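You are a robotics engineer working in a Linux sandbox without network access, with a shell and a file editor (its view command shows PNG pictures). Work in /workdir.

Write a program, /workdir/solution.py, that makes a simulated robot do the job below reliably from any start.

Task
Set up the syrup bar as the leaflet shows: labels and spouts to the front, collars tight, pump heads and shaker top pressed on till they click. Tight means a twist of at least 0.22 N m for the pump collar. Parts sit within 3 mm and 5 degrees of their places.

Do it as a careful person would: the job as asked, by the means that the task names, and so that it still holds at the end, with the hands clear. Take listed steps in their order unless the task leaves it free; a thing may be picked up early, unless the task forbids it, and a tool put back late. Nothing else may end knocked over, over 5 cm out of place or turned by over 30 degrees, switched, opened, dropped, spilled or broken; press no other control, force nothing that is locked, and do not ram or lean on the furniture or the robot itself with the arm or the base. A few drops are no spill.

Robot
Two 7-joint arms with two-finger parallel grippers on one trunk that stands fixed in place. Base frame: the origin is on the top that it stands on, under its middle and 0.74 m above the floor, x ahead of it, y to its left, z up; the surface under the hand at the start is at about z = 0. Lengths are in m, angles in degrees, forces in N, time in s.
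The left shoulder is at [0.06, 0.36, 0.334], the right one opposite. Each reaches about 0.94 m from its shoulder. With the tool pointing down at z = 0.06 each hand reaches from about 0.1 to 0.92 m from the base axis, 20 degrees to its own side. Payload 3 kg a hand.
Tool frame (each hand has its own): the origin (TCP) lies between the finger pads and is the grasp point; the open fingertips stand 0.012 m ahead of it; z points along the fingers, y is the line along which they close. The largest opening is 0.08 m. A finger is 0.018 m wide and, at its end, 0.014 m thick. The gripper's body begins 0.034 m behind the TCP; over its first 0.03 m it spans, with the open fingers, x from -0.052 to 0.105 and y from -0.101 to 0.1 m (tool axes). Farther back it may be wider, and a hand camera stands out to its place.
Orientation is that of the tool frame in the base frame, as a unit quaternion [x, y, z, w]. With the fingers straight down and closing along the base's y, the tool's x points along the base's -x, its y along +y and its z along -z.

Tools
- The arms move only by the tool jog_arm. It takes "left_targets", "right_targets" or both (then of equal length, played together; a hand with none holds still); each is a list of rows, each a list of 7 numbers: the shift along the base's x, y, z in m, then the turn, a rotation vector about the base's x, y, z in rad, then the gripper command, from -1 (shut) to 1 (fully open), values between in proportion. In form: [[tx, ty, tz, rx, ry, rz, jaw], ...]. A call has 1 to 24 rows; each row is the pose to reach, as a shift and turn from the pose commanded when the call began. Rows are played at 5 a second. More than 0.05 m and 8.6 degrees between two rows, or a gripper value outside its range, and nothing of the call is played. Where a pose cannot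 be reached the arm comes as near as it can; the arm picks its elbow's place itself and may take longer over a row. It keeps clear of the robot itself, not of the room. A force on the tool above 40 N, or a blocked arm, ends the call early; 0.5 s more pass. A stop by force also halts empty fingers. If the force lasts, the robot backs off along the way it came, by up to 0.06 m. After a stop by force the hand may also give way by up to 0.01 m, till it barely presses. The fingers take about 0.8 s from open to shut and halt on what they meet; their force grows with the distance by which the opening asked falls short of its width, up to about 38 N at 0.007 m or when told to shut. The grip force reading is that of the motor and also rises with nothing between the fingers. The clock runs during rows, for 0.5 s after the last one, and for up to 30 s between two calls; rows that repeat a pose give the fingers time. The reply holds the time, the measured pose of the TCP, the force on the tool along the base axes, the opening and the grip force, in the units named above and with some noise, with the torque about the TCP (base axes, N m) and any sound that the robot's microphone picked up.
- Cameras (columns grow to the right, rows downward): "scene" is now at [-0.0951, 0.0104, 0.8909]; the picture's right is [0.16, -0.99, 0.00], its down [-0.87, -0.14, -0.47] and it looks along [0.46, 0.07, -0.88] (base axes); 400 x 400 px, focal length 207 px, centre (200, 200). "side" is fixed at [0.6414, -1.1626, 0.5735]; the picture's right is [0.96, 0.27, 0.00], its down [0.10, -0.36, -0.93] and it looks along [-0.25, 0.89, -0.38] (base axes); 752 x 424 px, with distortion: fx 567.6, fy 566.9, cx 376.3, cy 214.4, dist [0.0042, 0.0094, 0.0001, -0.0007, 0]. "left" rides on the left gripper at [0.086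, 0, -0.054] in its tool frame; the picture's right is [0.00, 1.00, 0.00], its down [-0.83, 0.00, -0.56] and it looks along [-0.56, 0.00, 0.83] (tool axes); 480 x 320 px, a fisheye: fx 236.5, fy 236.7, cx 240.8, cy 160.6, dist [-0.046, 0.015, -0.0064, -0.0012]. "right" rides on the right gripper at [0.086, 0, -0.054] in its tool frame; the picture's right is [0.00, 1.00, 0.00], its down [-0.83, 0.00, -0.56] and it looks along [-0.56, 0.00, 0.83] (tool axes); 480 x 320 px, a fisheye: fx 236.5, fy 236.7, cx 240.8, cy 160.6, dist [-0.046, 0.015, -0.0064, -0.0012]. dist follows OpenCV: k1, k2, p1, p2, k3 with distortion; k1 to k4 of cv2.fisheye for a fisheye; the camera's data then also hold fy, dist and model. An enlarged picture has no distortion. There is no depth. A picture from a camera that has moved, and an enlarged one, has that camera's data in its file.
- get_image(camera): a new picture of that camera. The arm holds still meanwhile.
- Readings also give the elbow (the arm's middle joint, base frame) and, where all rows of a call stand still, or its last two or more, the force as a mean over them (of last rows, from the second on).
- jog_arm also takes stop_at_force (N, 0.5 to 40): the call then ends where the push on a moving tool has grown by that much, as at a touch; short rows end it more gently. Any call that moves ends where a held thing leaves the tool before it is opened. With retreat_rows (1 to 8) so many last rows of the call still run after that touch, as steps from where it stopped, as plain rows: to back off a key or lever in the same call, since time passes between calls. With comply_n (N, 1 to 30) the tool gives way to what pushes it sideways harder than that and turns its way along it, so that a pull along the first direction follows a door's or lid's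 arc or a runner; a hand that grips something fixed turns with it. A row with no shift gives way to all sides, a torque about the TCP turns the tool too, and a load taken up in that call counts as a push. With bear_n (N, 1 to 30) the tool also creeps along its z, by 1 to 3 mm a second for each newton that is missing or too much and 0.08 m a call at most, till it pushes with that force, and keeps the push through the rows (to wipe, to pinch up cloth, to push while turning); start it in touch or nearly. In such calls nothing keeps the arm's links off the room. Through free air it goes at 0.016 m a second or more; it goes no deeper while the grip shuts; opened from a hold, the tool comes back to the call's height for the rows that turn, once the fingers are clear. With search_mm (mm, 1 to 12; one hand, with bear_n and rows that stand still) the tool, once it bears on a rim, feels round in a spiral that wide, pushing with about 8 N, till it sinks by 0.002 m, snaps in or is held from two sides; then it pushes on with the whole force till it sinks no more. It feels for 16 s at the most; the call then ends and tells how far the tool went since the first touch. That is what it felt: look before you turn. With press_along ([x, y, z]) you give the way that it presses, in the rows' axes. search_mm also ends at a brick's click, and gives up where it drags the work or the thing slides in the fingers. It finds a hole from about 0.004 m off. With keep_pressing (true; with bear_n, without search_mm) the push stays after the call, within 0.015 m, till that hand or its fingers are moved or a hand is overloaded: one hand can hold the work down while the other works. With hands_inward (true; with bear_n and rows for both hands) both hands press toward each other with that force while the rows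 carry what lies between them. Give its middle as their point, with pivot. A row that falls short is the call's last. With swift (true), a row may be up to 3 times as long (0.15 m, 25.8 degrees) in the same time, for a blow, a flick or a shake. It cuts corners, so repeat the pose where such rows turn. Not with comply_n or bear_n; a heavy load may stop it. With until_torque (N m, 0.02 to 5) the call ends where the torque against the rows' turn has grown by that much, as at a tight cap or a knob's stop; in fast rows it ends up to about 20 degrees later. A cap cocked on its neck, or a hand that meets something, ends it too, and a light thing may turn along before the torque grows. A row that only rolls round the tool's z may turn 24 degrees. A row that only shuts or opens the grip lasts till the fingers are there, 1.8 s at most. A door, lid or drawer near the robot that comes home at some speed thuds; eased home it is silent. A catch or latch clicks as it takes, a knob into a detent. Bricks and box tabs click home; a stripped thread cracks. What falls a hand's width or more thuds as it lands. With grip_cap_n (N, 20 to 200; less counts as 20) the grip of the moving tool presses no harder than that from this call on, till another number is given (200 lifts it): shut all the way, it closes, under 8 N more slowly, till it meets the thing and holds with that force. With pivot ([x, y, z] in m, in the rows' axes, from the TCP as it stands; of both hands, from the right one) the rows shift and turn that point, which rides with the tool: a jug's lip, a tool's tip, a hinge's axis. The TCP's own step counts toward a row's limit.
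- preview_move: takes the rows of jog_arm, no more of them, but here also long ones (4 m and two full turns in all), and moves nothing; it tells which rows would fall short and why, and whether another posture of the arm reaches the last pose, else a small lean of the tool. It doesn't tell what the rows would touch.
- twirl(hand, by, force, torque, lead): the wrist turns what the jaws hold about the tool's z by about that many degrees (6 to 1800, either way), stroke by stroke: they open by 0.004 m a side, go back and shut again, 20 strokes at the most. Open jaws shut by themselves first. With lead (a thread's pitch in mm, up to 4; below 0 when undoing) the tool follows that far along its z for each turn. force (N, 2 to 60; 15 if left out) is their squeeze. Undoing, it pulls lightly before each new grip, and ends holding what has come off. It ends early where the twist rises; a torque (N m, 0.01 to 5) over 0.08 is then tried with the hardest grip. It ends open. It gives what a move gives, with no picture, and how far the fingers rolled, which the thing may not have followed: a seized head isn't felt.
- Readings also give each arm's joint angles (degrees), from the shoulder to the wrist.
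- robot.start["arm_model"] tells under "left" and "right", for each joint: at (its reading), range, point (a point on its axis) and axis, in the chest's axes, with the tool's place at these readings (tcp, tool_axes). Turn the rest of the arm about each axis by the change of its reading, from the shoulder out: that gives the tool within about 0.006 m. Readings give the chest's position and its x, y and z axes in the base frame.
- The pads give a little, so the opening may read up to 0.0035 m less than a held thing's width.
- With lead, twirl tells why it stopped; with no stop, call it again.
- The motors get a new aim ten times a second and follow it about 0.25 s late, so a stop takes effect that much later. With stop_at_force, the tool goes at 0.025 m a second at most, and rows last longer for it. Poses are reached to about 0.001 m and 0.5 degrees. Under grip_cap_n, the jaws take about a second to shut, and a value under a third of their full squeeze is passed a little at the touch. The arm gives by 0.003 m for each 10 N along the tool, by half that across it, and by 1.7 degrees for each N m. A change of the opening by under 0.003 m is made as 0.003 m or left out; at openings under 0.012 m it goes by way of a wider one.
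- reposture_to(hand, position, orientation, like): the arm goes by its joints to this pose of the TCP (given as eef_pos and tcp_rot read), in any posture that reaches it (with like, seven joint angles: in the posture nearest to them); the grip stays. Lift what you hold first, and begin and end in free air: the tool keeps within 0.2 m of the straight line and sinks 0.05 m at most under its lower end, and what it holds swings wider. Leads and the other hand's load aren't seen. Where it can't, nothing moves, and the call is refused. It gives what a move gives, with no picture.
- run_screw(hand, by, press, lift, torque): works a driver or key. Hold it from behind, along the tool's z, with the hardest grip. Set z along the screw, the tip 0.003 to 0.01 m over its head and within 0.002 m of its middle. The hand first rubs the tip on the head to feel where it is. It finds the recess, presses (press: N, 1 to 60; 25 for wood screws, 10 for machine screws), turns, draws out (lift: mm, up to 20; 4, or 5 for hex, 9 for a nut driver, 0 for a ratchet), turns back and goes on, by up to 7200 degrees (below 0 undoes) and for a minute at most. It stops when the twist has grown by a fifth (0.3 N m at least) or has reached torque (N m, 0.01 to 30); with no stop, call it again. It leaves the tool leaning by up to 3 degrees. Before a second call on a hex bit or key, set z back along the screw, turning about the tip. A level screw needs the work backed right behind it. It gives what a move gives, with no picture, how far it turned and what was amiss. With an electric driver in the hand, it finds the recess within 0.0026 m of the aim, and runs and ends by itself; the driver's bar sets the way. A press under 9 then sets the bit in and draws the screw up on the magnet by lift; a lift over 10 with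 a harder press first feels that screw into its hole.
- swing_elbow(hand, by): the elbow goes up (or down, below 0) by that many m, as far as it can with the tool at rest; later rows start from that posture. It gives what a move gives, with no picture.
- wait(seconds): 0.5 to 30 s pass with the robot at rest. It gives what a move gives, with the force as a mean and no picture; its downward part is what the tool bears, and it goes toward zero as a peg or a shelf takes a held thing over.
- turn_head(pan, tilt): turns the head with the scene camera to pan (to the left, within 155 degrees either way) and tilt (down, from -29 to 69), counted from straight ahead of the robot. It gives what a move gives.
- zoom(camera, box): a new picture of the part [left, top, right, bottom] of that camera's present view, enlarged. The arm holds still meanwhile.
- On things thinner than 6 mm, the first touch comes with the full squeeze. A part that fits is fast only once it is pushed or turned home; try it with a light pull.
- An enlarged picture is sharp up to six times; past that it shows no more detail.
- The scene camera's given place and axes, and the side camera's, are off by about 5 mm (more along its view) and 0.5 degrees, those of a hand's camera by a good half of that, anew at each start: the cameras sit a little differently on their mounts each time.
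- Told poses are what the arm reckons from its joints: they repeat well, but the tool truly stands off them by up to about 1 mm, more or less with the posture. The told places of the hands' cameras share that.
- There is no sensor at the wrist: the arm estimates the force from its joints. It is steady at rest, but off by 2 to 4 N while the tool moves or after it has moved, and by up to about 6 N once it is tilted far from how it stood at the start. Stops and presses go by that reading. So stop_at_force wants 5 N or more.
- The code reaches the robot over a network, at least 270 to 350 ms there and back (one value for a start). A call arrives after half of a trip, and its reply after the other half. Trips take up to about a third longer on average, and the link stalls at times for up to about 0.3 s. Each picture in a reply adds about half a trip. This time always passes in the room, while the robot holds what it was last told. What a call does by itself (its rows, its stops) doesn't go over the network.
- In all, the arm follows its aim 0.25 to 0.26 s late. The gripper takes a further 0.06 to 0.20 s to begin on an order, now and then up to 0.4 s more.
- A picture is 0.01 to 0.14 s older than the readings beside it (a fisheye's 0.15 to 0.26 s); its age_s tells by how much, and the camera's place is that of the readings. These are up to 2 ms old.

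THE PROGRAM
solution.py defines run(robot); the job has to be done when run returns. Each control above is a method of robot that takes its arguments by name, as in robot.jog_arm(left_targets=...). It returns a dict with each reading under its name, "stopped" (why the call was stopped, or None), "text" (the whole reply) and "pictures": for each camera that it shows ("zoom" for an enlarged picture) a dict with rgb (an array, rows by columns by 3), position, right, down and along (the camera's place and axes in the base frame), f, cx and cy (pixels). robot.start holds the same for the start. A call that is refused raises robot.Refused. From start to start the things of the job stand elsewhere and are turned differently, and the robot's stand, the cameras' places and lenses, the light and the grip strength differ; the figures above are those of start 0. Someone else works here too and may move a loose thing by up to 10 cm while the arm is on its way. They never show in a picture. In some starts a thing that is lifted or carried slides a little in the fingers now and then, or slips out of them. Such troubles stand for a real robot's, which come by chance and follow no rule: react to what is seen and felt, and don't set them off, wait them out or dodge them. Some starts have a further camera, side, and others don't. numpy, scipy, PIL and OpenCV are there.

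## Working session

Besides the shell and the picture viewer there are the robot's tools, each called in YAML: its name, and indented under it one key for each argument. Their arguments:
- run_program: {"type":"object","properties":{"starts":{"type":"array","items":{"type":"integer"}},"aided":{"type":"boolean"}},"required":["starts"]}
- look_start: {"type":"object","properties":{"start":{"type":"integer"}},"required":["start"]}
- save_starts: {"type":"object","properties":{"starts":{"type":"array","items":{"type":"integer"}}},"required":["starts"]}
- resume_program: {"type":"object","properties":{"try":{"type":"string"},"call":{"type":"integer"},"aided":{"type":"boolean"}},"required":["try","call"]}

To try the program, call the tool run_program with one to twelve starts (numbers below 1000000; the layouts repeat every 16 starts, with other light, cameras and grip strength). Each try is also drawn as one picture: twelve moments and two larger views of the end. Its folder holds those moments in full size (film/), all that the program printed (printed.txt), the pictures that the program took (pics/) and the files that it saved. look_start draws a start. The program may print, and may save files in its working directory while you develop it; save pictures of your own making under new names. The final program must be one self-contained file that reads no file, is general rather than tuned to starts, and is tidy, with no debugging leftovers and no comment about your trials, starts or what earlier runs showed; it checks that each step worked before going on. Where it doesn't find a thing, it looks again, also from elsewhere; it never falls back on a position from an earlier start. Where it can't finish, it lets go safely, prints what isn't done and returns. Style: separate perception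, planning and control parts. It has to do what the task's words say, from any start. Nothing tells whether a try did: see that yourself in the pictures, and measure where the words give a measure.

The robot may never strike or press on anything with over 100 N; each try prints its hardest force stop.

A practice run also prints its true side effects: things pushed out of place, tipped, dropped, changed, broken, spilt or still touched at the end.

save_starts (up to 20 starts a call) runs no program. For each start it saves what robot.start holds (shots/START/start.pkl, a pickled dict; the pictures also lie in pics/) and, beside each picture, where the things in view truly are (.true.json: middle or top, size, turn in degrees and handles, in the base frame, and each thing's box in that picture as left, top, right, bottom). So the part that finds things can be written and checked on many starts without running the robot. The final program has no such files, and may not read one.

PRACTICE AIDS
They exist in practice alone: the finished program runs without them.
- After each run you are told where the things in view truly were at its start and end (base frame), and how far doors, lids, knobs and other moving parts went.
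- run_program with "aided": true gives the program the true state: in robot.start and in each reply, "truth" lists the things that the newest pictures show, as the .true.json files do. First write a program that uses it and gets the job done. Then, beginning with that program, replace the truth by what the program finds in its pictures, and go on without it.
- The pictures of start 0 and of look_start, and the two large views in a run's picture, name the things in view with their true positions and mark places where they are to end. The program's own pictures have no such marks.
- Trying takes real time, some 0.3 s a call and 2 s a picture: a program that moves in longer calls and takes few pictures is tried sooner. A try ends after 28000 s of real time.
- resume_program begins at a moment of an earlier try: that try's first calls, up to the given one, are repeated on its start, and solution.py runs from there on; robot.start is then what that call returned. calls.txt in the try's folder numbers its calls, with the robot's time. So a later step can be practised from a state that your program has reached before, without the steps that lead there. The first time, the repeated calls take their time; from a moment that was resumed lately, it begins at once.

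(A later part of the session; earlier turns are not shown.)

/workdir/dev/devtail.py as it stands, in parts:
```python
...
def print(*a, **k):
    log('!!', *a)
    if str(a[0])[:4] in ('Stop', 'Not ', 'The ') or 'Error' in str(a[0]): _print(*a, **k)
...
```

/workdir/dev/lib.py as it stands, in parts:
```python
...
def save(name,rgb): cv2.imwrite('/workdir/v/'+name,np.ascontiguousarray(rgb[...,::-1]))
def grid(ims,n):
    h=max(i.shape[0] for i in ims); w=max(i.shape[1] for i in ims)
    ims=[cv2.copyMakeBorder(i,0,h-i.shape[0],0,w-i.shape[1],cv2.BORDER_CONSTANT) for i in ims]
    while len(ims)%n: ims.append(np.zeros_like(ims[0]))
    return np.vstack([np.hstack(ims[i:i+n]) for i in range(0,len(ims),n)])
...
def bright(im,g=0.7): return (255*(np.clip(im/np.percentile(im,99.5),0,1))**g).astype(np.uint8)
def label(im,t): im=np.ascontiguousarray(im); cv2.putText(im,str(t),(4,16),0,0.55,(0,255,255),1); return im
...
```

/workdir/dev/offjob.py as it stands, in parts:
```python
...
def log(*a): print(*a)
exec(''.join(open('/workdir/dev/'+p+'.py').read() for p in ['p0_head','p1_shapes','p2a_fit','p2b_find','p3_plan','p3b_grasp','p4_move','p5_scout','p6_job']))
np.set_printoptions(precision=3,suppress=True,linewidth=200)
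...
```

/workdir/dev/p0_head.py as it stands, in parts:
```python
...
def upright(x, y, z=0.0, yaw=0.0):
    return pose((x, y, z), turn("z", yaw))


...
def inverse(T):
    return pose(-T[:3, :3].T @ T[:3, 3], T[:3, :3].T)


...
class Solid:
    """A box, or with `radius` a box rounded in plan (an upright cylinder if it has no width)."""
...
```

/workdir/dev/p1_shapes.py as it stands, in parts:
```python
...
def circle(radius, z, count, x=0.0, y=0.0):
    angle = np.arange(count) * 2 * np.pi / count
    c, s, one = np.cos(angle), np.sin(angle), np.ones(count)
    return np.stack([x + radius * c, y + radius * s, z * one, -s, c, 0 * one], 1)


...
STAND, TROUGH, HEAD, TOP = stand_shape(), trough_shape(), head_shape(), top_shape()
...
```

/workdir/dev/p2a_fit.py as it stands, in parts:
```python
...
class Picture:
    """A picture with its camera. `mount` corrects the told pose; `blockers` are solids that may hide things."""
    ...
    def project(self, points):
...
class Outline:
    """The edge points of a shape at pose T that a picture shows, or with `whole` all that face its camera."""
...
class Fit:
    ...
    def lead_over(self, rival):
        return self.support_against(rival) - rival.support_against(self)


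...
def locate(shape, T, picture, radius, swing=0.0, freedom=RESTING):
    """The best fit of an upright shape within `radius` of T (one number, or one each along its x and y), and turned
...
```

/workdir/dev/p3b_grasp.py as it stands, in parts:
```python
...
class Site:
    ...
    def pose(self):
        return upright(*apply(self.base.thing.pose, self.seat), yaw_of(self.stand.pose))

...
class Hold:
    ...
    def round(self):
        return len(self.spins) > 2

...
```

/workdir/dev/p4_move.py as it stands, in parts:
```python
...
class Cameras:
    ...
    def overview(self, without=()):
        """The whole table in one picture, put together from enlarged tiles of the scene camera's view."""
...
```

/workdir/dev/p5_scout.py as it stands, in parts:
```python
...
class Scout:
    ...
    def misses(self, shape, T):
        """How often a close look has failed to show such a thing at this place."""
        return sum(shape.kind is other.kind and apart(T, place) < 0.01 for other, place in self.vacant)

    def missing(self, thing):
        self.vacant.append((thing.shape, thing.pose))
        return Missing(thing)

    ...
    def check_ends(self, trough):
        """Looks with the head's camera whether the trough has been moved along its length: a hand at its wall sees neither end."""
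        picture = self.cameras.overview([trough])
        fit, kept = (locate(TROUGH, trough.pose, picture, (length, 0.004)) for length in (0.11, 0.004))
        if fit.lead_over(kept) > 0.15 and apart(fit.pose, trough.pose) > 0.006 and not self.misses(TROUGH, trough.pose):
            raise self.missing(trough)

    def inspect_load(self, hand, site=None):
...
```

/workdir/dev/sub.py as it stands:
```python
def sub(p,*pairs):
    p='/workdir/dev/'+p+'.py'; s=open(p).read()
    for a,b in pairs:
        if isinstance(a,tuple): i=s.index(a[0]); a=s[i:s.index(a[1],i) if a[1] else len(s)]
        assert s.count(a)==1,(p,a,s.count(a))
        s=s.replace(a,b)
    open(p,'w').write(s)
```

run_program:
  starts: [149,128,130,131,132,135,103,104,108,110]
  aided: true

```text
start 149: the program ran to its end; ended at 150 s after 82 calls; force stops 0; side effects: none; picture: runs/037_start149/film.png
truly, at the start (base frame, m): syrup stand middle [0.38, -0.05, 0.022], turned -89.0 degrees; drip trough middle [0.508, 0.027, 0.01], turned -99.0 degrees; cake batter syrup flask middle [0.436, 0.244, 0.068], turned -175.0 degrees; pump middle [0.482, -0.354, 0.084], turned -105.0 degrees; chocolate syrup flask middle [0.506, 0.471, 0.068], turned 173.0 degrees; pump middle [0.468, -0.405, 0.084], turned -105.0 degrees; raspberry syrup flask middle [0.498, 0.348, 0.068], turned -135.0 degrees; pump middle [0.455, -0.455, 0.084], turned -105.0 degrees; mint syrup flask middle [0.208, 0.011, 0.068], turned 123.0 degrees; pump middle [0.442, -0.505, 0.084], turned -105.0 degrees; sprinkle shaker middle [0.23, 0.412, 0.034], turned -48.0 degrees; pump collar middle [0.168, -0.248, 0.009], turned 109.0 degrees; pump head middle [0.328, -0.306, 0.011], turned -11.0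 degrees; pump collar middle [0.227, -0.219, 0.009], turned -91.0 degrees; pump head middle [0.349, -0.401, 0.011], turned -20.0 degrees; pump collar middle [0.232, -0.449, 0.009], turned -94.0 degrees
truly, at the end (base frame, m): syrup stand middle [0.38, -0.05, 0.022], turned -89.0 degrees; drip trough middle [0.347, -0.012, 0.026], turned -89.0 degrees; cake batter syrup flask middle [0.436, 0.244, 0.068], turned -175.0 degrees; pump middle [0.482, -0.354, 0.084], turned -105.0 degrees; chocolate syrup flask middle [0.506, 0.471, 0.068], turned 173.0 degrees; pump middle [0.468, -0.405, 0.084], turned -105.0 degrees; raspberry syrup flask middle [0.498, 0.348, 0.068], turned -135.0 degrees; pump middle [0.455, -0.455, 0.084], turned -105.0 degrees; mint syrup flask middle [0.208, 0.011, 0.068], turned 123.0 degrees; pump middle [0.442, -0.505, 0.084], turned -105.0 degrees; sprinkle shaker middle [0.23, 0.412, 0.034], turned -48.0 degrees; pump collar middle [0.168, -0.248, 0.009], turned 109.0 degrees; pump head middle [0.328, -0.306, 0.011], turned -11.0 degrees; pump collar middle [0.227, -0.219, 0.009], turned -91.0 degrees; pump head middle [0.349, -0.401, 0.011], turned -20.0 degrees; pump collar middle [0.232, -0.449, 0.009], turned -94.0 degrees

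start 128: the program ran to its end; ended at 235 s after 125 calls; force stops 0; side effects: none; picture: runs/037_start128/film.png
truly, at the start (base frame, m): syrup stand middle [0.432, 0.036, 0.022], turned -90.0 degrees; drip trough middle [0.323, 0.049, 0.01], turned -90.0 degrees; cake batter syrup flask middle [0.605, 0.294, 0.068], turned 87.0 degrees; pump middle [0.488, -0.254, 0.084], turned -92.0 degrees; chocolate syrup flask middle [0.335, 0.304, 0.068], turned 155.0 degrees; pump middle [0.486, -0.306, 0.084], turned -92.0 degrees; raspberry syrup flask middle [0.313, 0.541, 0.068], turned 54.0 degrees; pump middle [0.485, -0.358, 0.084], turned -92.0 degrees; mint syrup flask middle [0.101, 0.201, 0.068], turned -18.0 degrees; pump middle [0.483, -0.41, 0.084], turned -92.0 degrees; sprinkle shaker middle [0.418, 0.443, 0.034], turned -180.0 degrees; pump collar middle [0.208, -0.178, 0.009], turned -122.0 degrees; pump head middle [0.353, -0.217, 0.011], turned -10.0 degrees; pump collar middle [0.258, -0.303, 0.009], turned -68.0 degrees; pump head middle [0.384, -0.378, 0.011], turned 140.0 degrees; pump collar middle [0.179, -0.299, 0.009], turned -75.0 degrees
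truly, at the end (base frame, m): syrup stand middle [0.432, 0.036, 0.022], turned -90.0 degrees; drip trough middle [0.398, 0.075, 0.026], turned -90.0 degrees; cake batter syrup flask middle [0.605, 0.294, 0.068], turned 87.0 degrees; pump middle [0.488, -0.254, 0.084], turned -92.0 degrees; chocolate syrup flask middle [0.335, 0.304, 0.068], turned 155.0 degrees; pump middle [0.486, -0.306, 0.084], turned -92.0 degrees; raspberry syrup flask middle [0.313, 0.541, 0.068], turned 54.0 degrees; pump middle [0.485, -0.358, 0.084], turned -92.0 degrees; mint syrup flask middle [0.101, 0.201, 0.068], turned -18.0 degrees; pump middle [0.483, -0.41, 0.084], turned -92.0 degrees; sprinkle shaker middle [0.418, 0.443, 0.034], turned -180.0 degrees; pump collar middle [0.208, -0.178, 0.009], turned -122.0 degrees; pump head middle [0.353, -0.217, 0.011], turned -10.0 degrees; pump collar middle [0.258, -0.303, 0.009], turned -68.0 degrees; pump head middle [0.384, -0.378, 0.011], turned 140.0 degrees; pump collar middle [0.179, -0.299, 0.009], turned -75.0 degrees

start 130: the program ran to its end; ended at 182 s after 97 calls; force stops 0; side effects: none; picture: runs/037_start130/film.png
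truly, at the start (base frame, m): syrup stand middle [0.397, 0.147, 0.022], turned -90.0 degrees; drip trough middle [0.231, 0.184, 0.01], turned -83.0 degrees; cake batter syrup flask middle [0.55, 0.5, 0.068], turned 56.0 degrees; pump middle [0.496, -0.153, 0.084], turned -100.0 degrees; chocolate syrup flask middle [0.218, 0.638, 0.068], turned -21.0 degrees; pump middle [0.487, -0.204, 0.084], turned -100.0 degrees; raspberry syrup flask middle [0.457, 0.556, 0.068], turned 134.0 degrees; pump middle [0.478, -0.256, 0.084], turned -100.0 degrees; mint syrup flask middle [0.385, 0.416, 0.068], turned 37.0 degrees; pump middle [0.47, -0.307, 0.084], turned -100.0 degrees; sprinkle shaker middle [0.336, 0.574, 0.034], turned -115.0 degrees; pump collar middle [0.198, -0.012, 0.009], turned -179.0 degrees; pump head middle [0.364, -0.109, 0.011], turned 97.0 degrees; pump collar middle [0.185, -0.143, 0.009], turned -108.0 degrees; pump head middle [0.365, -0.197, 0.011], turned -7.0 degrees; pump collar middle [0.26, -0.16, 0.009], turned -89.0 degrees
truly, at the end (base frame, m): syrup stand middle [0.397, 0.147, 0.022], turned -90.0 degrees; drip trough middle [0.364, 0.184, 0.026], turned -90.0 degrees; cake batter syrup flask middle [0.55, 0.5, 0.068], turned 56.0 degrees; pump middle [0.496, -0.153, 0.084], turned -100.0 degrees; chocolate syrup flask middle [0.218, 0.638, 0.068], turned -21.0 degrees; pump middle [0.487, -0.204, 0.084], turned -100.0 degrees; raspberry syrup flask middle [0.457, 0.556, 0.068], turned 134.0 degrees; pump middle [0.478, -0.256, 0.084], turned -100.0 degrees; mint syrup flask middle [0.385, 0.416, 0.068], turned 37.0 degrees; pump middle [0.47, -0.307, 0.084], turned -100.0 degrees; sprinkle shaker middle [0.336, 0.574, 0.034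], turned -115.0 degrees; pump collar middle [0.198, -0.012, 0.009], turned -179.0 degrees; pump head middle [0.364, -0.109, 0.011], turned 97.0 degrees; pump collar middle [0.185, -0.143, 0.009], turned -108.0 degrees; pump head middle [0.365, -0.197, 0.011], turned -7.0 degrees; pump collar middle [0.26, -0.16, 0.009], turned -89.0 degrees

start 131: the program ran to its end; ended at 149 s after 80 calls; force stops 0; side effects: none; picture: runs/037_start131/film.png
truly, at the start (base frame, m): syrup stand middle [0.392, -0.154, 0.022], turned 90.0 degrees; drip trough middle [0.24, -0.112, 0.01], turned -93.0 degrees; cake batter syrup flask middle [0.362, 0.198, 0.068], turned -29.0 degrees; pump middle [0.49, -0.406, 0.084], turned -95.0 degrees; chocolate syrup flask middle [0.118, -0.083, 0.068], turned 83.0 degrees; pump middle [0.486, -0.458, 0.084], turned -95.0 degrees; raspberry syrup flask middle [0.466, 0.236, 0.068], turned 20.0 degrees; pump middle [0.481, -0.51, 0.084], turned -95.0 degrees; mint syrup flask middle [0.133, 0.005, 0.068], turned 171.0 degrees; pump middle [0.477, -0.562, 0.084], turned -95.0 degrees; sprinkle shaker middle [0.366, 0.34, 0.034], turned -82.0 degrees; pump collar middle [0.28, -0.384, 0.009], turned -101.0 degrees; pump head middle [0.403, -0.448, 0.011], turned -7.0 degrees; pump collar middle [0.188, -0.458, 0.009], turned -57.0 degrees; pump head middle [0.333, -0.483, 0.011], turned -121.0 degrees; pump collar middle [0.208, -0.534, 0.009], turned -98.0 degrees
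truly, at the end (base frame, m): syrup stand middle [0.392, -0.154, 0.022], turned 90.0 degrees; drip trough middle [0.426, -0.191, 0.026], turned -89.0 degrees; cake batter syrup flask middle [0.362, 0.198, 0.068], turned -29.0 degrees; pump middle [0.49, -0.406, 0.084], turned -95.0 degrees; chocolate syrup flask middle [0.118, -0.083, 0.068], turned 83.0 degrees; pump middle [0.486, -0.458, 0.084], turned -95.0 degrees; raspberry syrup flask middle [0.466, 0.236, 0.068], turned 20.0 degrees; pump middle [0.481, -0.51, 0.084], turned -95.0 degrees; mint syrup flask middle [0.133, 0.005, 0.068], turned 171.0 degrees; pump middle [0.477, -0.562, 0.084], turned -95.0 degrees; sprinkle shaker middle [0.366, 0.34, 0.034], turned -82.0 degrees; pump collar middle [0.28, -0.384, 0.009], turned -101.0 degrees; pump head middle [0.403, -0.448, 0.011], turned -7.0 degrees; pump collar middle [0.188, -0.458, 0.009], turned -57.0 degrees; pump head middle [0.333, -0.483, 0.011], turned -121.0 degrees; pump collar middle [0.208, -0.534, 0.009], turned -98.0 degrees

start 132: the program ran to its end; ended at 180 s after 93 calls; force stops 0; side effects: none; picture: runs/037_start132/film.png
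truly, at the start (base frame, m): syrup stand middle [0.435, -0.06, 0.022], turned -92.0 degrees; drip trough middle [0.296, -0.017, 0.01], turned -93.0 degrees; cake batter syrup flask middle [0.456, 0.334, 0.068], turned 88.0 degrees; pump middle [0.469, -0.329, 0.084], turned -96.0 degrees; chocolate syrup flask middle [0.494, 0.224, 0.068], turned -153.0 degrees; pump middle [0.463, -0.381, 0.084], turned -96.0 degrees; raspberry syrup flask middle [0.5, 0.438, 0.068], turned -49.0 degrees; pump middle [0.458, -0.433, 0.084], turned -96.0 degrees; mint syrup flask middle [0.343, 0.293, 0.068], turned 107.0 degrees; pump middle [0.453, -0.484, 0.084], turned -96.0 degrees; sprinkle shaker middle [0.327, 0.408, 0.034], turned -61.0 degrees; pump collar middle [0.185, -0.288, 0.009], turned -116.0 degrees; pump head middle [0.351, -0.298, 0.011], turned 111.0 degrees; pump collar middle [0.248, -0.316, 0.009], turned -99.0 degrees; pump head middle [0.355, -0.383, 0.011], turned 33.0 degrees; pump collar middle [0.206, -0.429, 0.009], turned -69.0 degrees
truly, at the end (base frame, m): syrup stand middle [0.435, -0.06, 0.022], turned -92.0 degrees; drip trough middle [0.403, -0.022, 0.026], turned -92.0 degrees; cake batter syrup flask middle [0.456, 0.334, 0.068], turned 88.0 degrees; pump middle [0.469, -0.329, 0.084], turned -96.0 degrees; chocolate syrup flask middle [0.494, 0.224, 0.068], turned -153.0 degrees; pump middle [0.463, -0.381, 0.084], turned -96.0 degrees; raspberry syrup flask middle [0.5, 0.438, 0.068], turned -49.0 degrees; pump middle [0.458, -0.433, 0.084], turned -96.0 degrees; mint syrup flask middle [0.343, 0.293, 0.068], turned 107.0 degrees; pump middle [0.453, -0.484, 0.084], turned -96.0 degrees; sprinkle shaker middle [0.327, 0.408,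 0.034], turned -61.0 degrees; pump collar middle [0.185, -0.288, 0.009], turned -116.0 degrees; pump head middle [0.351, -0.298, 0.011], turned 111.0 degrees; pump collar middle [0.248, -0.316, 0.009], turned -99.0 degrees; pump head middle [0.355, -0.383, 0.011], turned 33.0 degrees; pump collar middle [0.206, -0.429, 0.009], turned -69.0 degrees

start 135: the program ran to its end; ended at 225 s after 106 calls; force stops 0; side effects: none; picture: runs/037_start135/film.png
truly, at the start (base frame, m): syrup stand middle [0.389, 0.16, 0.022], turned -90.0 degrees; drip trough middle [0.179, 0.23, 0.01], turned -89.0 degrees; cake batter syrup flask middle [0.506, 0.184, 0.068], turned -155.0 degrees; pump middle [0.43, -0.134, 0.084], turned -58.0 degrees; chocolate syrup flask middle [0.274, 0.189, 0.068], turned -130.0 degrees; pump middle [0.457, -0.179, 0.084], turned -58.0 degrees; raspberry syrup flask middle [0.331, 0.42, 0.068], turned -6.0 degrees; pump middle [0.485, -0.223, 0.084], turned -58.0 degrees; mint syrup flask middle [0.193, 0.654, 0.068], turned -87.0 degrees; pump middle [0.512, -0.267, 0.084], turned -58.0 degrees; sprinkle shaker middle [0.367, 0.597, 0.034], turned -129.0 degrees; pump collar middle [0.233, -0.081, 0.009], turned -65.0 degrees; pump head middle [0.336, -0.086, 0.011], turned 5.0 degrees; pump collar middle [0.152, -0.124, 0.009], turned -118.0 degrees; pump head middle [0.322, -0.19, 0.011], turned -19.0 degrees; pump collar middle [0.196, -0.207, 0.009], turned -69.0 degrees
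truly, at the end (base frame, m): syrup stand middle [0.389, 0.16, 0.022], turned -90.0 degrees; drip trough middle [0.355, 0.199, 0.026], turned -90.0 degrees; cake batter syrup flask middle [0.506, 0.184, 0.068], turned -155.0 degrees; pump middle [0.43, -0.134, 0.084], turned -58.0 degrees; chocolate syrup flask middle [0.38, -0.308, 0.068], turned 180.0 degrees; pump middle [0.457, -0.179, 0.084], turned -58.0 degrees; raspberry syrup flask middle [0.331, 0.42, 0.068], turned -6.0 degrees; pump middle [0.485, -0.223, 0.084], turned -58.0 degrees; mint syrup flask middle [0.193, 0.654, 0.068], turned -87.0 degrees; pump middle [0.512, -0.267, 0.084], turned -58.0 degrees; sprinkle shaker middle [0.367, 0.597, 0.034], turned -129.0 degrees; pump collar middle [0.233, -0.081, 0.009], turned -65.0 degrees; pump head middle [0.336, -0.086, 0.011], turned 5.0 degrees; pump collar middle [0.152, -0.124, 0.009], turned -118.0 degrees; pump head middle [0.322, -0.19, 0.011], turned -19.0 degrees; pump collar middle [0.196, -0.207, 0.009], turned -69.0 degrees

start 103: the program ran to its end; ended at 229 s after 107 calls; force stops 0; side effects: none; picture: runs/037_start103/film.png
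truly, at the start (base frame, m): syrup stand middle [0.389, 0.16, 0.022], turned -90.0 degrees; drip trough middle [0.179, 0.23, 0.01], turned -89.0 degrees; cake batter syrup flask middle [0.506, 0.184, 0.068], turned -155.0 degrees; pump middle [0.43, -0.134, 0.084], turned -58.0 degrees; chocolate syrup flask middle [0.274, 0.189, 0.068], turned -130.0 degrees; pump middle [0.457, -0.179, 0.084], turned -58.0 degrees; raspberry syrup flask middle [0.331, 0.42, 0.068], turned -6.0 degrees; pump middle [0.485, -0.223, 0.084], turned -58.0 degrees; mint syrup flask middle [0.193, 0.654, 0.068], turned -87.0 degrees; pump middle [0.512, -0.267, 0.084], turned -58.0 degrees; sprinkle shaker middle [0.367, 0.597, 0.034], turned -129.0 degrees; pump collar middle [0.233, -0.081, 0.009], turned -65.0 degrees; pump head middle [0.336, -0.086, 0.011], turned 5.0 degrees; pump collar middle [0.152, -0.124, 0.009], turned -118.0 degrees; pump head middle [0.322, -0.19, 0.011], turned -19.0 degrees; pump collar middle [0.196, -0.207, 0.009], turned -69.0 degrees
truly, at the end (base frame, m): syrup stand middle [0.389, 0.16, 0.022], turned -90.0 degrees; drip trough middle [0.355, 0.198, 0.026], turned -90.0 degrees; cake batter syrup flask middle [0.506, 0.184, 0.068], turned -155.0 degrees; pump middle [0.43, -0.134, 0.084], turned -58.0 degrees; chocolate syrup flask middle [0.38, -0.309, 0.068], turned -180.0 degrees; pump middle [0.457, -0.179, 0.084], turned -58.0 degrees; raspberry syrup flask middle [0.331, 0.42, 0.068], turned -6.0 degrees; pump middle [0.485, -0.223, 0.084], turned -58.0 degrees; mint syrup flask middle [0.193, 0.654, 0.068], turned -87.0 degrees; pump middle [0.512, -0.267, 0.084], turned -58.0 degrees; sprinkle shaker middle [0.367, 0.597, 0.034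], turned -129.0 degrees; pump collar middle [0.233, -0.081, 0.009], turned -65.0 degrees; pump head middle [0.336, -0.086, 0.011], turned 5.0 degrees; pump collar middle [0.152, -0.124, 0.009], turned -118.0 degrees; pump head middle [0.322, -0.19, 0.011], turned -19.0 degrees; pump collar middle [0.196, -0.207, 0.009], turned -69.0 degrees

start 104: the program ran to its end; ended at 250 s after 122 calls; force stops 0; side effects: none; picture: runs/037_start104/film.png
truly, at the start (base frame, m): syrup stand middle [0.414, 0.186, 0.022], turned -88.0 degrees; drip trough middle [0.205, 0.177, 0.01], turned 53.0 degrees; cake batter syrup flask middle [0.176, 0.468, 0.068], turned -122.0 degrees; pump middle [0.433, -0.099, 0.084], turned -93.0 degrees; chocolate syrup flask middle [0.357, 0.484, 0.068], turned -156.0 degrees; pump middle [0.431, -0.151, 0.084], turned -93.0 degrees; raspberry syrup flask middle [0.631, 0.452, 0.068], turned 32.0 degrees; pump middle [0.428, -0.203, 0.084], turned -93.0 degrees; mint syrup flask middle [0.528, 0.451, 0.068], turned 110.0 degrees; pump middle [0.426, -0.255, 0.084], turned -93.0 degrees; sprinkle shaker middle [0.375, 0.628, 0.034], turned -87.0 degrees; pump collar middle [0.151, -0.005, 0.009], turned -55.0 degrees; pump head middle [0.347, -0.102, 0.011], turned 13.0 degrees; pump collar middle [0.185, -0.084, 0.009], turned -36.0 degrees; pump head middle [0.345, -0.194, 0.011], turned -9.0 degrees; pump collar middle [0.137, -0.208, 0.009], turned -126.0 degrees
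truly, at the end (base frame, m): syrup stand middle [0.414, 0.186, 0.022], turned -88.0 degrees; drip trough middle [0.379, 0.222, 0.026], turned -88.0 degrees; cake batter syrup flask middle [0.176, 0.468, 0.068], turned -122.0 degrees; pump middle [0.433, -0.099, 0.084], turned -93.0 degrees; chocolate syrup flask middle [0.357, 0.484, 0.068], turned -156.0 degrees; pump middle [0.431, -0.151, 0.084], turned -93.0 degrees; raspberry syrup flask middle [0.631, 0.452, 0.068], turned 32.0 degrees; pump middle [0.428, -0.203, 0.084], turned -93.0 degrees; mint syrup flask middle [0.528, 0.451, 0.068], turned 110.0 degrees; pump middle [0.426, -0.255, 0.084], turned -93.0 degrees; sprinkle shaker middle [0.375, 0.628, 0.034], turned -87.0 degrees; pump collar middle [0.151, -0.005, 0.009], turned -55.0 degrees; pump head middle [0.347, -0.102, 0.011], turned 13.0 degrees; pump collar middle [0.185, -0.084, 0.009], turned -36.0 degrees; pump head middle [0.345, -0.194, 0.011], turned -9.0 degrees; pump collar middle [0.137, -0.208, 0.009], turned -126.0 degrees

start 108: the program ran to its end; ended at 228 s after 131 calls; force stops 0; side effects: none; picture: runs/037_start108/film.png
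truly, at the start (base frame, m): syrup stand middle [0.39, -0.14, 0.022], turned -90.0 degrees; drip trough middle [0.175, -0.146, 0.01], turned 44.0 degrees; cake batter syrup flask middle [0.547, 0.182, 0.068], turned 68.0 degrees; pump middle [0.505, -0.444, 0.084], turned -95.0 degrees; chocolate syrup flask middle [0.436, 0.274, 0.068], turned -55.0 degrees; pump middle [0.501, -0.496, 0.084], turned -95.0 degrees; raspberry syrup flask middle [0.505, -0.106, 0.068], turned 76.0 degrees; pump middle [0.497, -0.547, 0.084], turned -95.0 degrees; mint syrup flask middle [0.443, 0.139, 0.068], turned 55.0 degrees; pump middle [0.492, -0.599, 0.084], turned -95.0 degrees; sprinkle shaker middle [0.275, 0.286, 0.034], turned -85.0 degrees; pump collar middle [0.274, -0.32, 0.009], turned -93.0 degrees; pump head middle [0.413, -0.393, 0.011], turned 10.0 degrees; pump collar middle [0.27, -0.397, 0.009], turned -84.0 degrees; pump head middle [0.313, -0.476, 0.011], turned -2.0 degrees; pump collar middle [0.185, -0.504, 0.009], turned -89.0 degrees
truly, at the end (base frame, m): syrup stand middle [0.39, -0.14, 0.022], turned -90.0 degrees; drip trough middle [0.356, -0.103, 0.026], turned 90.0 degrees; cake batter syrup flask middle [0.547, 0.182, 0.068], turned 68.0 degrees; pump middle [0.505, -0.444, 0.084], turned -95.0 degrees; chocolate syrup flask middle [0.436, 0.274, 0.068], turned -55.0 degrees; pump middle [0.501, -0.496, 0.084], turned -95.0 degrees; raspberry syrup flask middle [0.505, -0.106, 0.068], turned 76.0 degrees; pump middle [0.497, -0.547, 0.084], turned -95.0 degrees; mint syrup flask middle [0.443, 0.139, 0.068], turned 55.0 degrees; pump middle [0.492, -0.599, 0.084], turned -95.0 degrees; sprinkle shaker middle [0.275, 0.286, 0.034],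 turned -85.0 degrees; pump collar middle [0.274, -0.32, 0.009], turned -93.0 degrees; pump head middle [0.413, -0.393, 0.011], turned 10.0 degrees; pump collar middle [0.27, -0.397, 0.009], turned -84.0 degrees; pump head middle [0.313, -0.476, 0.011], turned -2.0 degrees; pump collar middle [0.185, -0.504, 0.009], turned -89.0 degrees

start 110: the program ran to its end; ended at 259 s after 134 calls; force stops 0; side effects: none; picture: runs/037_start110/film.png
truly, at the start (base frame, m): syrup stand middle [0.378, -0.075, 0.022], turned -90.0 degrees; drip trough middle [0.251, -0.058, 0.01], turned -88.0 degrees; cake batter syrup flask middle [0.495, -0.035, 0.068], turned 30.0 degrees; pump middle [0.443, -0.345, 0.084], turned -96.0 degrees; chocolate syrup flask middle [0.492, 0.285, 0.068], turned 163.0 degrees; pump middle [0.437, -0.397, 0.084], turned -96.0 degrees; raspberry syrup flask middle [0.432, 0.184, 0.068], turned 113.0 degrees; pump middle [0.432, -0.448, 0.084], turned -96.0 degrees; mint syrup flask middle [0.165, 0.008, 0.068], turned -1.0 degrees; pump middle [0.426, -0.5, 0.084], turned -96.0 degrees; sprinkle shaker middle [0.332, 0.301, 0.034], turned -86.0 degrees; pump collar middle [0.275, -0.254, 0.009], turned -105.0 degrees; pump head middle [0.334, -0.321, 0.011], turned 1.0 degrees; pump collar middle [0.272, -0.408, 0.009], turned -68.0 degrees; pump head middle [0.204, -0.397, 0.011], turned -7.0 degrees; pump collar middle [0.234, -0.495, 0.009], turned -83.0 degrees
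truly, at the end (base frame, m): syrup stand middle [0.378, -0.075, 0.022], turned -90.0 degrees; drip trough middle [0.345, -0.038, 0.026], turned -90.0 degrees; cake batter syrup flask middle [0.495, -0.035, 0.068], turned 30.0 degrees; pump middle [0.443, -0.345, 0.084], turned -96.0 degrees; chocolate syrup flask middle [0.492, 0.285, 0.068], turned 163.0 degrees; pump middle [0.437, -0.397, 0.084], turned -96.0 degrees; raspberry syrup flask middle [0.432, 0.184, 0.068], turned 113.0 degrees; pump middle [0.432, -0.448, 0.084], turned -96.0 degrees; mint syrup flask middle [0.165, 0.008, 0.068], turned -1.0 degrees; pump middle [0.426, -0.5, 0.084], turned -96.0 degrees; sprinkle shaker middle [0.332, 0.301, 0.034], turned -86.0 degrees; pump collar middle [0.275, -0.254, 0.009], turned -105.0 degrees; pump head middle [0.334, -0.321, 0.011], turned 1.0 degrees; pump collar middle [0.272, -0.408, 0.009], turned -68.0 degrees; pump head middle [0.204, -0.397, 0.011], turned -7.0 degrees; pump collar middle [0.234, -0.495, 0.009], turned -83.0 degrees
```

```bash
cd /workdir; export OMP_NUM_THREADS=1 OPENBLAS_NUM_THREADS=1; grep -H -E "^!!|TRUTH new" runs/037_*/log.txt | cut -c1-170; cat > dev/t_ends.py <<'E'
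exec(open('/workdir/dev/offjob.py').read())
import glob
from lib import *
ims=[]
def pic_of(d):
    p=Picture(dict(rgb=d['rgb'],position=d['pose'][:3,3],right=d['pose'][:3,0],down=d['pose'][:3,1],along=d['pose'][:3,2],f=d['focal'][0],cx=d['centre'][0]+.5,cy=d['centre'][1]+.5),'scene')
    p.blockers=[Solid(*b) for b in d['blockers']]; return p
for f in sorted(glob.glob('/workdir/runs/037_*/ends_*.pkl')):
    d=pickle.load(open(f,'rb')); p=pic_of(d); T=d['T']
    err=((inverse(T)@upright(*d['truth']['centre'][:2]))[:2,3]*1000).round(1)
    out=[]
    for s in (0,-.09,-.05,-.025,-.01,.01,.025,.05,.09):
        G=T@pose((s+err[0]/1000*(abs(err[0])>8),0,0)); t=time.time()
        fit, kept = (locate(TROUGH, G, p, (length, 0.004)) for length in (0.11, 0.004))
        out.append(f"{fit.lead_over(kept):.2f}/{((inverse(T)@fit.pose)[0,3]*1000-err[0]):.0f}")
    print(f.split('/')[-2:],err,round(fit.support,2),len(fit.sure),' '.join(out),round(time.time()-t,1))
    im=bright(d['rgb']).copy(); o=Outline(TROUGH,T,p)
    for u,v in o.uv: cv2.circle(im,(int(u),int(v)),1,(0,255,0),-1)
    c=p.project(T[:3,3]).astype(int); c=np.clip(c,(260,160),(1600-260,800-160))
    ims.append(label(im[c[1]-160:c[1]+160,c[0]-260:c[0]+260].copy(),f.split('/')[-2]))
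save('a.png',grid(ims,3))
E
cd dev; python3 t_ends.py
```

```text
runs/037_start103/log.txt:   #57 TRUTH new place chocolate syrup flask [0.38, -0.309, 0.079] -180.0 0
runs/037_start103/log.txt:   #58 TRUTH new place chocolate syrup flask [0.38, -0.309, 0.068] -180.0 0
runs/037_start135/log.txt:   #59 TRUTH new place chocolate syrup flask [0.38, -0.308, 0.068] 180.0 0
['037_start103', 'ends_77.pkl'] [-0.1 -0.2] 0.53 85 0.00/2 0.05/-60 0.64/2 0.58/2 0.35/2 0.28/2 0.68/2 0.00/40 0.00/88 0.2
['037_start104', 'ends_91.pkl'] [-1.   0.4] 0.68 152 -0.13/2 -0.02/-31 0.28/2 0.56/2 0.24/2 0.44/2 0.27/2 0.30/2 0.29/2 0.2
['037_start108', 'ends_99.pkl'] [ 1.9 -0.6] 0.64 123 0.00/-1 -0.04/-84 0.41/1 0.45/-1 0.32/-1 0.32/-1 0.38/-1 0.43/-1 0.36/-1 0.2
['037_start110', 'ends_103.pkl'] [-1.  -0.1] 0.66 130 0.00/1 0.45/1 0.47/1 0.36/1 0.23/1 0.20/1 0.44/1 0.50/1 0.46/1 0.3
['037_start128', 'ends_95.pkl'] [-1.1 -1.3] 0.61 117 0.00/-0 0.04/-154 0.36/-0 0.33/-0 0.20/-0 0.17/-0 0.39/-0 0.36/-0 -0.04/7 0.3
['037_start130', 'ends_67.pkl'] [-2.2  0. ] 0.41 144 0.00/1 0.10/-76 0.38/1 0.43/1 0.27/1 0.31/1 0.50/1 0.43/1 -0.05/52 0.3
['037_start131', 'ends_56.pkl'] [ 0.2 -1.3] 0.78 122 0.00/1 0.39/3 0.47/1 0.46/1 0.24/1 0.13/1 0.43/1 0.40/1 0.48/1 0.2
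['037_start132', 'ends_67.pkl'] [-1.2 -0.6] 0.63 113 0.00/1 0.01/-165 0.36/1 0.34/3 0.27/1 0.16/1 0.44/1 0.33/1 0.22/1 0.3
['037_start135', 'ends_78.pkl'] [ 0.5 -0.5] 0.54 84 0.00/0 -0.08/-67 0.62/0 0.59/0 0.32/0 0.37/0 0.61/0 -0.01/50 0.00/92 0.2
['037_start149', 'ends_57.pkl'] [-0.9 -0.8] 0.57 169 0.00/1 0.35/1 0.30/1 0.29/1 0.18/1 0.20/1 0.25/1 0.31/1 0.30/-1 0.3
```

View /workdir/v/a.png

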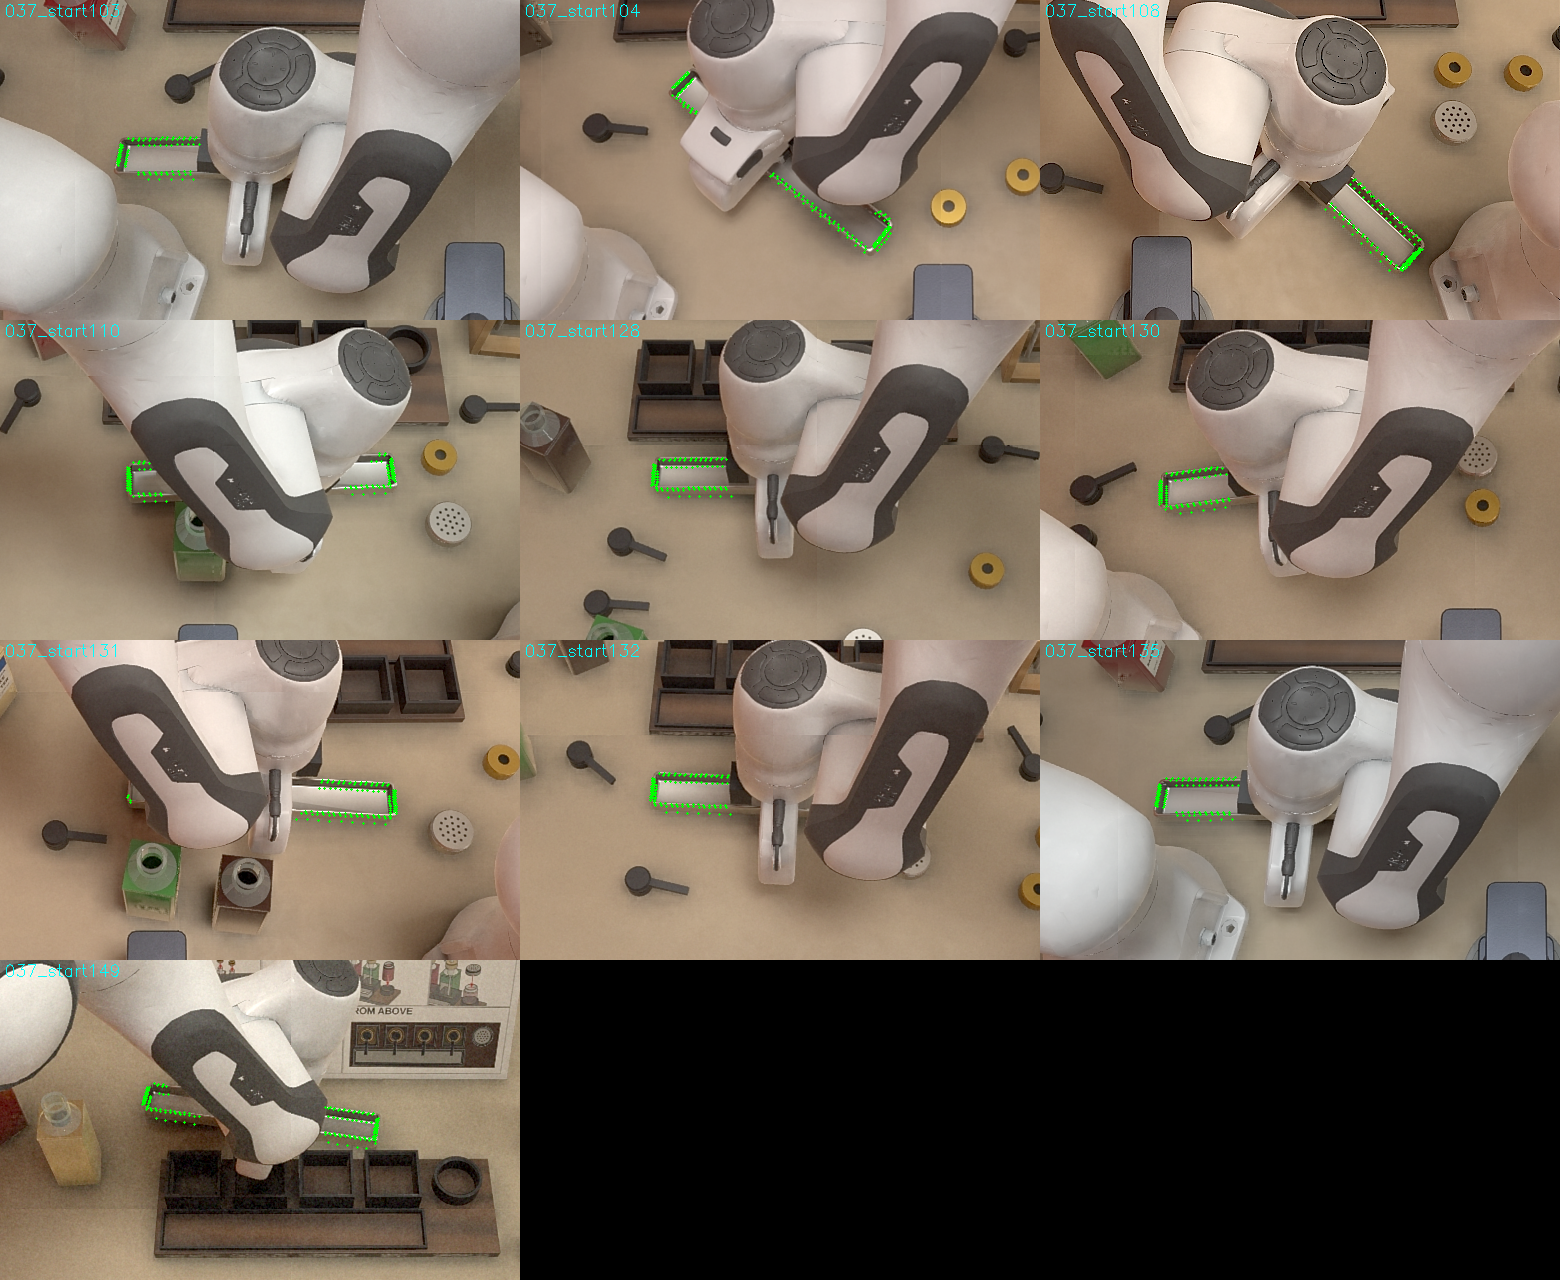

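```bash
cd /workdir/dev; export OMP_NUM_THREADS=1 OPENBLAS_NUM_THREADS=1; python3 - <<'E'
s=open('t_ends.py').read()
s=s.replace("""fit, kept = (locate(TROUGH, G, p, (length, 0.004)) for length in (0.11, 0.004))
        out.append(f"{fit.lead_over(kept):.2f}/{((inverse(T)@fit.pose)[0,3]*1000-err[0]):.0f}")""","""fit=locate(TROUGH,G,p,0.004); e=fit.sure[np.abs(fit.across@G[:3,0])>.7]
        out.append(f"{e.mean() if len(e) else -1:.2f}/{len(e)}")""")
open('t_ends2.py','w').write(s)
E
python3 t_ends2.py
```

```text
['037_start103', 'ends_77.pkl'] [-0.1 -0.2] 0.52 82 0.92/32 0.22/17 0.08/40 0.10/40 0.44/40 0.57/30 0.14/3 -1.00/0 -1.00/0 0.2
['037_start104', 'ends_91.pkl'] [-1.   0.4] 0.34 131 0.83/71 -1.00/0 0.08/6 0.20/62 0.48/67 0.35/74 0.21/74 0.24/50 0.28/35 0.1
['037_start108', 'ends_99.pkl'] [ 1.9 -0.6] 0.38 7 0.70/40 -1.00/0 0.16/18 0.14/40 0.30/40 0.29/47 0.22/47 0.16/47 0.60/7 0.1
['037_start110', 'ends_103.pkl'] [-1.  -0.1] 0.21 149 0.62/80 0.12/39 0.10/34 0.22/67 0.36/78 0.39/80 0.13/73 0.10/41 0.11/40 0.1
['037_start128', 'ends_95.pkl'] [-1.1 -1.3] 0.45 179 0.57/39 0.18/39 0.12/78 0.15/52 0.33/39 0.36/39 0.08/39 0.12/39 0.45/27 0.1
['037_start130', 'ends_67.pkl'] [-2.2  0. ] 0.39 165 0.76/39 0.13/39 0.21/48 0.21/48 0.43/39 0.37/39 0.13/39 0.22/39 0.27/30 0.1
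['037_start131', 'ends_56.pkl'] [ 0.2 -1.3] 0.12 127 0.67/42 0.10/39 0.08/39 0.10/39 0.40/39 0.46/69 0.11/78 0.14/78 0.11/51 0.1
['037_start132', 'ends_67.pkl'] [-1.2 -0.6] 0.33 193 0.65/39 0.19/51 0.16/72 0.15/39 0.31/39 0.43/39 0.08/39 0.21/39 0.13/39 0.1
['037_start135', 'ends_78.pkl'] [ 0.5 -0.5] 0.55 84 0.89/34 0.33/21 0.09/40 0.09/40 0.46/39 0.43/27 0.12/12 -1.00/0 -1.00/0 0.1
['037_start149', 'ends_57.pkl'] [-0.9 -0.8] 0.25 151 0.45/81 0.07/37 0.12/41 0.13/73 0.24/81 0.21/81 0.17/81 0.10/81 0.12/37 0.1
```

```bash
cd /workdir; cat > /tmp/e.py <<'E'
exec(open('/workdir/dev/sub.py').read())
sub('p5_scout',(('        picture = self.cameras.overview([trough])','            raise self.missing(trough)\n'),'''        fit = locate(TROUGH, trough.pose, self.cameras.overview([trough]), 0.004)
        ends = fit.sure[np.abs(fit.across @ trough.pose[:3, 0]) > 0.7]
        if len(ends) > 15 and ends.mean() < 0.36 and not self.misses(TROUGH, trough.pose):
'''))
E
cat dev/sub.py; python3 /tmp/e.py; grep -n -A8 "def check_ends" dev/p5_scout.py; grep -H -E "^!!" runs/036_start1{45,46,47,50,53,54}/log.txt | cut -c1-150; grep -h -E "^   (cake|choc|rasp|mint).*\{" runs/03[67]_*/log.txt | grep -o "{.*}" | tr -d '{}' | tr ',' '\n' | awk '{print $2}' | sort -n | uniq -c | tr '\n' ' '
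```

```text
def sub(p,*pairs):
    p='/workdir/dev/'+p+'.py'; s=open(p).read()
    for a,b in pairs:
        if isinstance(a,tuple): i=s.index(a[0]); a=s[i:s.index(a[1],i) if a[1] else len(s)]
        assert s.count(a)==1,(p,a,s.count(a))
        s=s.replace(a,b)
    open(p,'w').write(s)
251:    def check_ends(self, trough):
252-        """Looks with the head's camera whether the trough has been moved along its length: a hand at its wall sees neither end."""
253-        fit = locate(TROUGH, trough.pose, self.cameras.overview([trough]), 0.004)
254-        ends = fit.sure[np.abs(fit.across @ trough.pose[:3, 0]) > 0.7]
255-        if len(ends) > 15 and ends.mean() < 0.36 and not self.misses(TROUGH, trough.pose):
256-            raise self.missing(trough)
257-
258-    def inspect_load(self, hand, site=None):
259-        """Measures how the hand holds its part, and in the same picture where the base of its site stands."""
runs/036_start145/log.txt:!! collar of the chocolate flask: the pump collar is not where it was
runs/036_start145/log.txt:!! The syrup bar is set up.
runs/036_start146/log.txt:!! drip trough: the drip trough is not where it was
runs/036_start146/log.txt:!! The syrup bar is set up.
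runs/036_start147/log.txt:!! sprinkle shaker: the sprinkle shaker is not where it was
runs/036_start147/log.txt:!! The syrup bar is set up.
runs/036_start150/log.txt:!! mint flask: the label of the mint flask is not to be seen
runs/036_start150/log.txt:!! The syrup bar is set up.
runs/036_start153/log.txt:!! cake batter flask: the hand did not get through
runs/036_start153/log.txt:!! cake batter flask: the hand did not get through
runs/036_start153/log.txt:!! sprinkle shaker: the hand did not get through
runs/036_start153/log.txt:!! sprinkle shaker: the sprinkle shaker is not where it was
runs/036_start153/log.txt:!! The syrup bar is set up.
runs/036_start154/log.txt:!! pump of the mint flask: the pump is not seen in the hand
runs/036_start154/log.txt:!! The syrup bar is set up.
     70 0.0       9 0.01       3 0.02       1 0.04       1 0.13       1 0.23       1 0.26       2 0.31       1 0.33       1 0.4       1 0.43       1 0.53       1 0.54       1 0.61 
```

```bash
cd /workdir; grep -H -E "^   (cake|choc|rasp|mint).*\{.*: 0\.(1|2|3)" runs/03[67]_*/log.txt | cut -c1-170; echo; grep -n -B14 -A12 "label of the mint" runs/036_start150/log.txt | cut -c1-190
```

```text
runs/036_start147/log.txt:   cake batter flask [363.51 198.91   0.  ] 61 {2: 0.0, 3: 0.26} ERR [ 1.5  0.9 -0.5] yaw -0.2 tilt 0.0/0
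runs/036_start150/log.txt:   mint flask [512.59 259.56   0.  ] 83 {2: 0.0, 3: 0.13} ERR [-0.4 -0.4 -0.5] yaw 0.6 tilt 0.0/0
runs/036_start153/log.txt:   cake batter flask [189.55 350.88   0.  ] 81 {3: 0.31} ERR [ 2.5  2.9 -0.5] yaw -0.5 tilt 0.0/0
runs/037_start103/log.txt:   raspberry flask [333.16 422.19   0.  ] 84 {2: 0.0, 3: 0.31} ERR [ 2.2  2.2 -0.5] yaw -0.0 tilt 0.0/0
runs/037_start131/log.txt:   cake batter flask [363.07 197.93   0.  ] 61 {2: 0.0, 3: 0.23} ERR [ 1.1 -0.1 -0.5] yaw -0.4 tilt 0.0/0
runs/037_start135/log.txt:   raspberry flask [331.   421.08   0.  ] 83 {2: 0.0, 3: 0.33} ERR [ 0.   1.1 -0.5] yaw -0.7 tilt 0.0/0

280-#197 jog_arm  l d=[-0.1 -0.  70. ] j=0.25 n=4 t 388.6 p [0.3916, -0.0092, 0.2147] F [-1.1, 0.0, -0.9] T [0.01, -0.12, 0.05] w 0.0499 0.0  
281-#198 zoom {'camera': 'left', 'box': [186, 61, 301, 205]}
282-   #198 measure raspberry flask 0.57 200 moved [ 0.2 -0.4  0.1] -0.5 ERR [ 0.4  0.3 -0.4] yaw 0.3 tilt 0.0/0
283-   done raspberry flask [('raspberry s', [0.392, -0.01, 0.084], -88.0, 0)]
284-== mint flask
285-CHECKPOINT 198  cpu 70 real 474
286-#199 reposture_to  l  t 392.4 p [0.5759, 0.3077, 0.2009] F [-0.1, -1.1, 0.1] T [-0.12, 0.17, -0.04] w 0.0499 0.0 q [-2.8, 9.0, 6.9, 126.7, 7.2, 52.1, -143.4] dq 1 
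287-#200 zoom {'camera': 'left', 'box': [191, 94, 292, 248]}
288-   #200 measure mint flask 0.71 212 moved [-0.8 -0.1  0. ] -0.5 ERR [-1.3 -0.6 -0.5] yaw 0.0 tilt 0.0/0
289-#201 zoom {'camera': 'left', 'box': [190, 94, 291, 248]}
290-   #201 measure mint flask 0.71 212 moved [0.1 0.  0. ] -0.0 ERR [-1.2 -0.5 -0.5] yaw 0.0 tilt 0.0/0
291-#202 reposture_to  l  t 401.4 p [0.4483, 0.211, 0.2009] F [-1.7, 0.8, 0.0] T [-0.22, -0.11, -0.03] w 0.0499 0.1 q [11.3, -11.9, 11.6, 155.2, -11.6, 32.0, 69.3] dq 1 
292-#203 zoom {'camera': 'left', 'box': [192, 95, 293, 248]}
293-   #203 measure mint flask 0.54 212 moved [1.4 1.7 0. ] 0.4 ERR [ 0.4  1.1 -0.5] yaw 0.4 tilt 0.1/0
294:!! mint flask: the label of the mint flask is not to be seen
295-#204 reposture_to  l  t 405.2 p [0.5131, 0.2617, 0.1975] F [-0.8, -0.2, 1.2] T [-0.06, -0.04, 0.03] w 0.0499 0.1 q [10.0, -2.0, 2.3, 143.4, 0.1, 38.7, 34.7] dq 9 
296-#205 jog_arm  l d=[0. 0. 0.] j=0.25 n=1 t 406.2 p [0.5129, 0.2614, 0.1977] F [-0.8, -0.3, 1.2] T [-0.05, -0.04, 0.03] w 0.0499 0.0  
297-#206 zoom {'camera': 'left', 'box': [179, 58, 306, 212]}
298-   #206 measure mint flask 0.7 210 moved [-0.6 -0.5  0.2] -0.4 ERR [-0.3  0.6 -0.3] yaw -0.0 tilt 0.0/0
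299-#207 jog_arm  l d=[ -0.6  -0.5 -20. ] j=0.25 n=2 t 408.2 p [0.5127, 0.2605, 0.1778] F [-1.4, -0.9, 1.4] T [-0.04, -0.13, 0.06] w 0.0499 0.1  
300-#208 jog_arm {'stop_at_force': 10} l d=[  0.   0. -50.] j=0.25 n=3 t 411.0 p [0.5127, 0.2607, 0.1278] F [-0.9, 0.0, 2.1] T [-0.09, -0.25, 0.08] w 0.0499 0.0  
301-#209 zoom {'camera': 'left', 'box': [170, 82, 320, 302]}
302-   #209 measure mint flask 0.63 209 moved [-0.1 -0.2  0.4] -0.3 ERR [-0.3  0.4 -0.1] yaw -0.3 tilt 0.0/0
303-#210 jog_arm  l d=[0. 0. 0.] j=-1.00 n=1 t 413.1 p [0.5127, 0.2607, 0.1282] F [-0.6, 0.4, 2.7] T [-0.07, -0.25, 0.12] w 0.0279 45.0  
304-#211 jog_arm  l d=[ 0.  0. 60.] j=-1.00 n=5 t 415.0 p [0.5118, 0.2612, 0.1879] F [-0.3, 1.6, -4.5] T [-0.24, 0.15, -0.09] w 0.0279 45.0  
305-#212 reposture_to  l  t 417.8 p [0.3977, -0.0843, 0.4015] F [0.0, -1.5, -4.7] T [0.02, 0.03, -0.04] w 0.0279 45.4 q [29.9, -0.7, 22.7, 109.0, 0.5, 71.4, -4.2] dq 4 
306-#213 reposture_to  l  t 420.2 p [0.3961, -0.0848, 0.2022] F [-1.1, -0.1, -5.3] T [-0.23, -0.15, 0.02] w 0.0279 45.2 q [34.4, 11.9, 18.7, 124.6, -5.3, 44.1, 0.1] dq 1 
```

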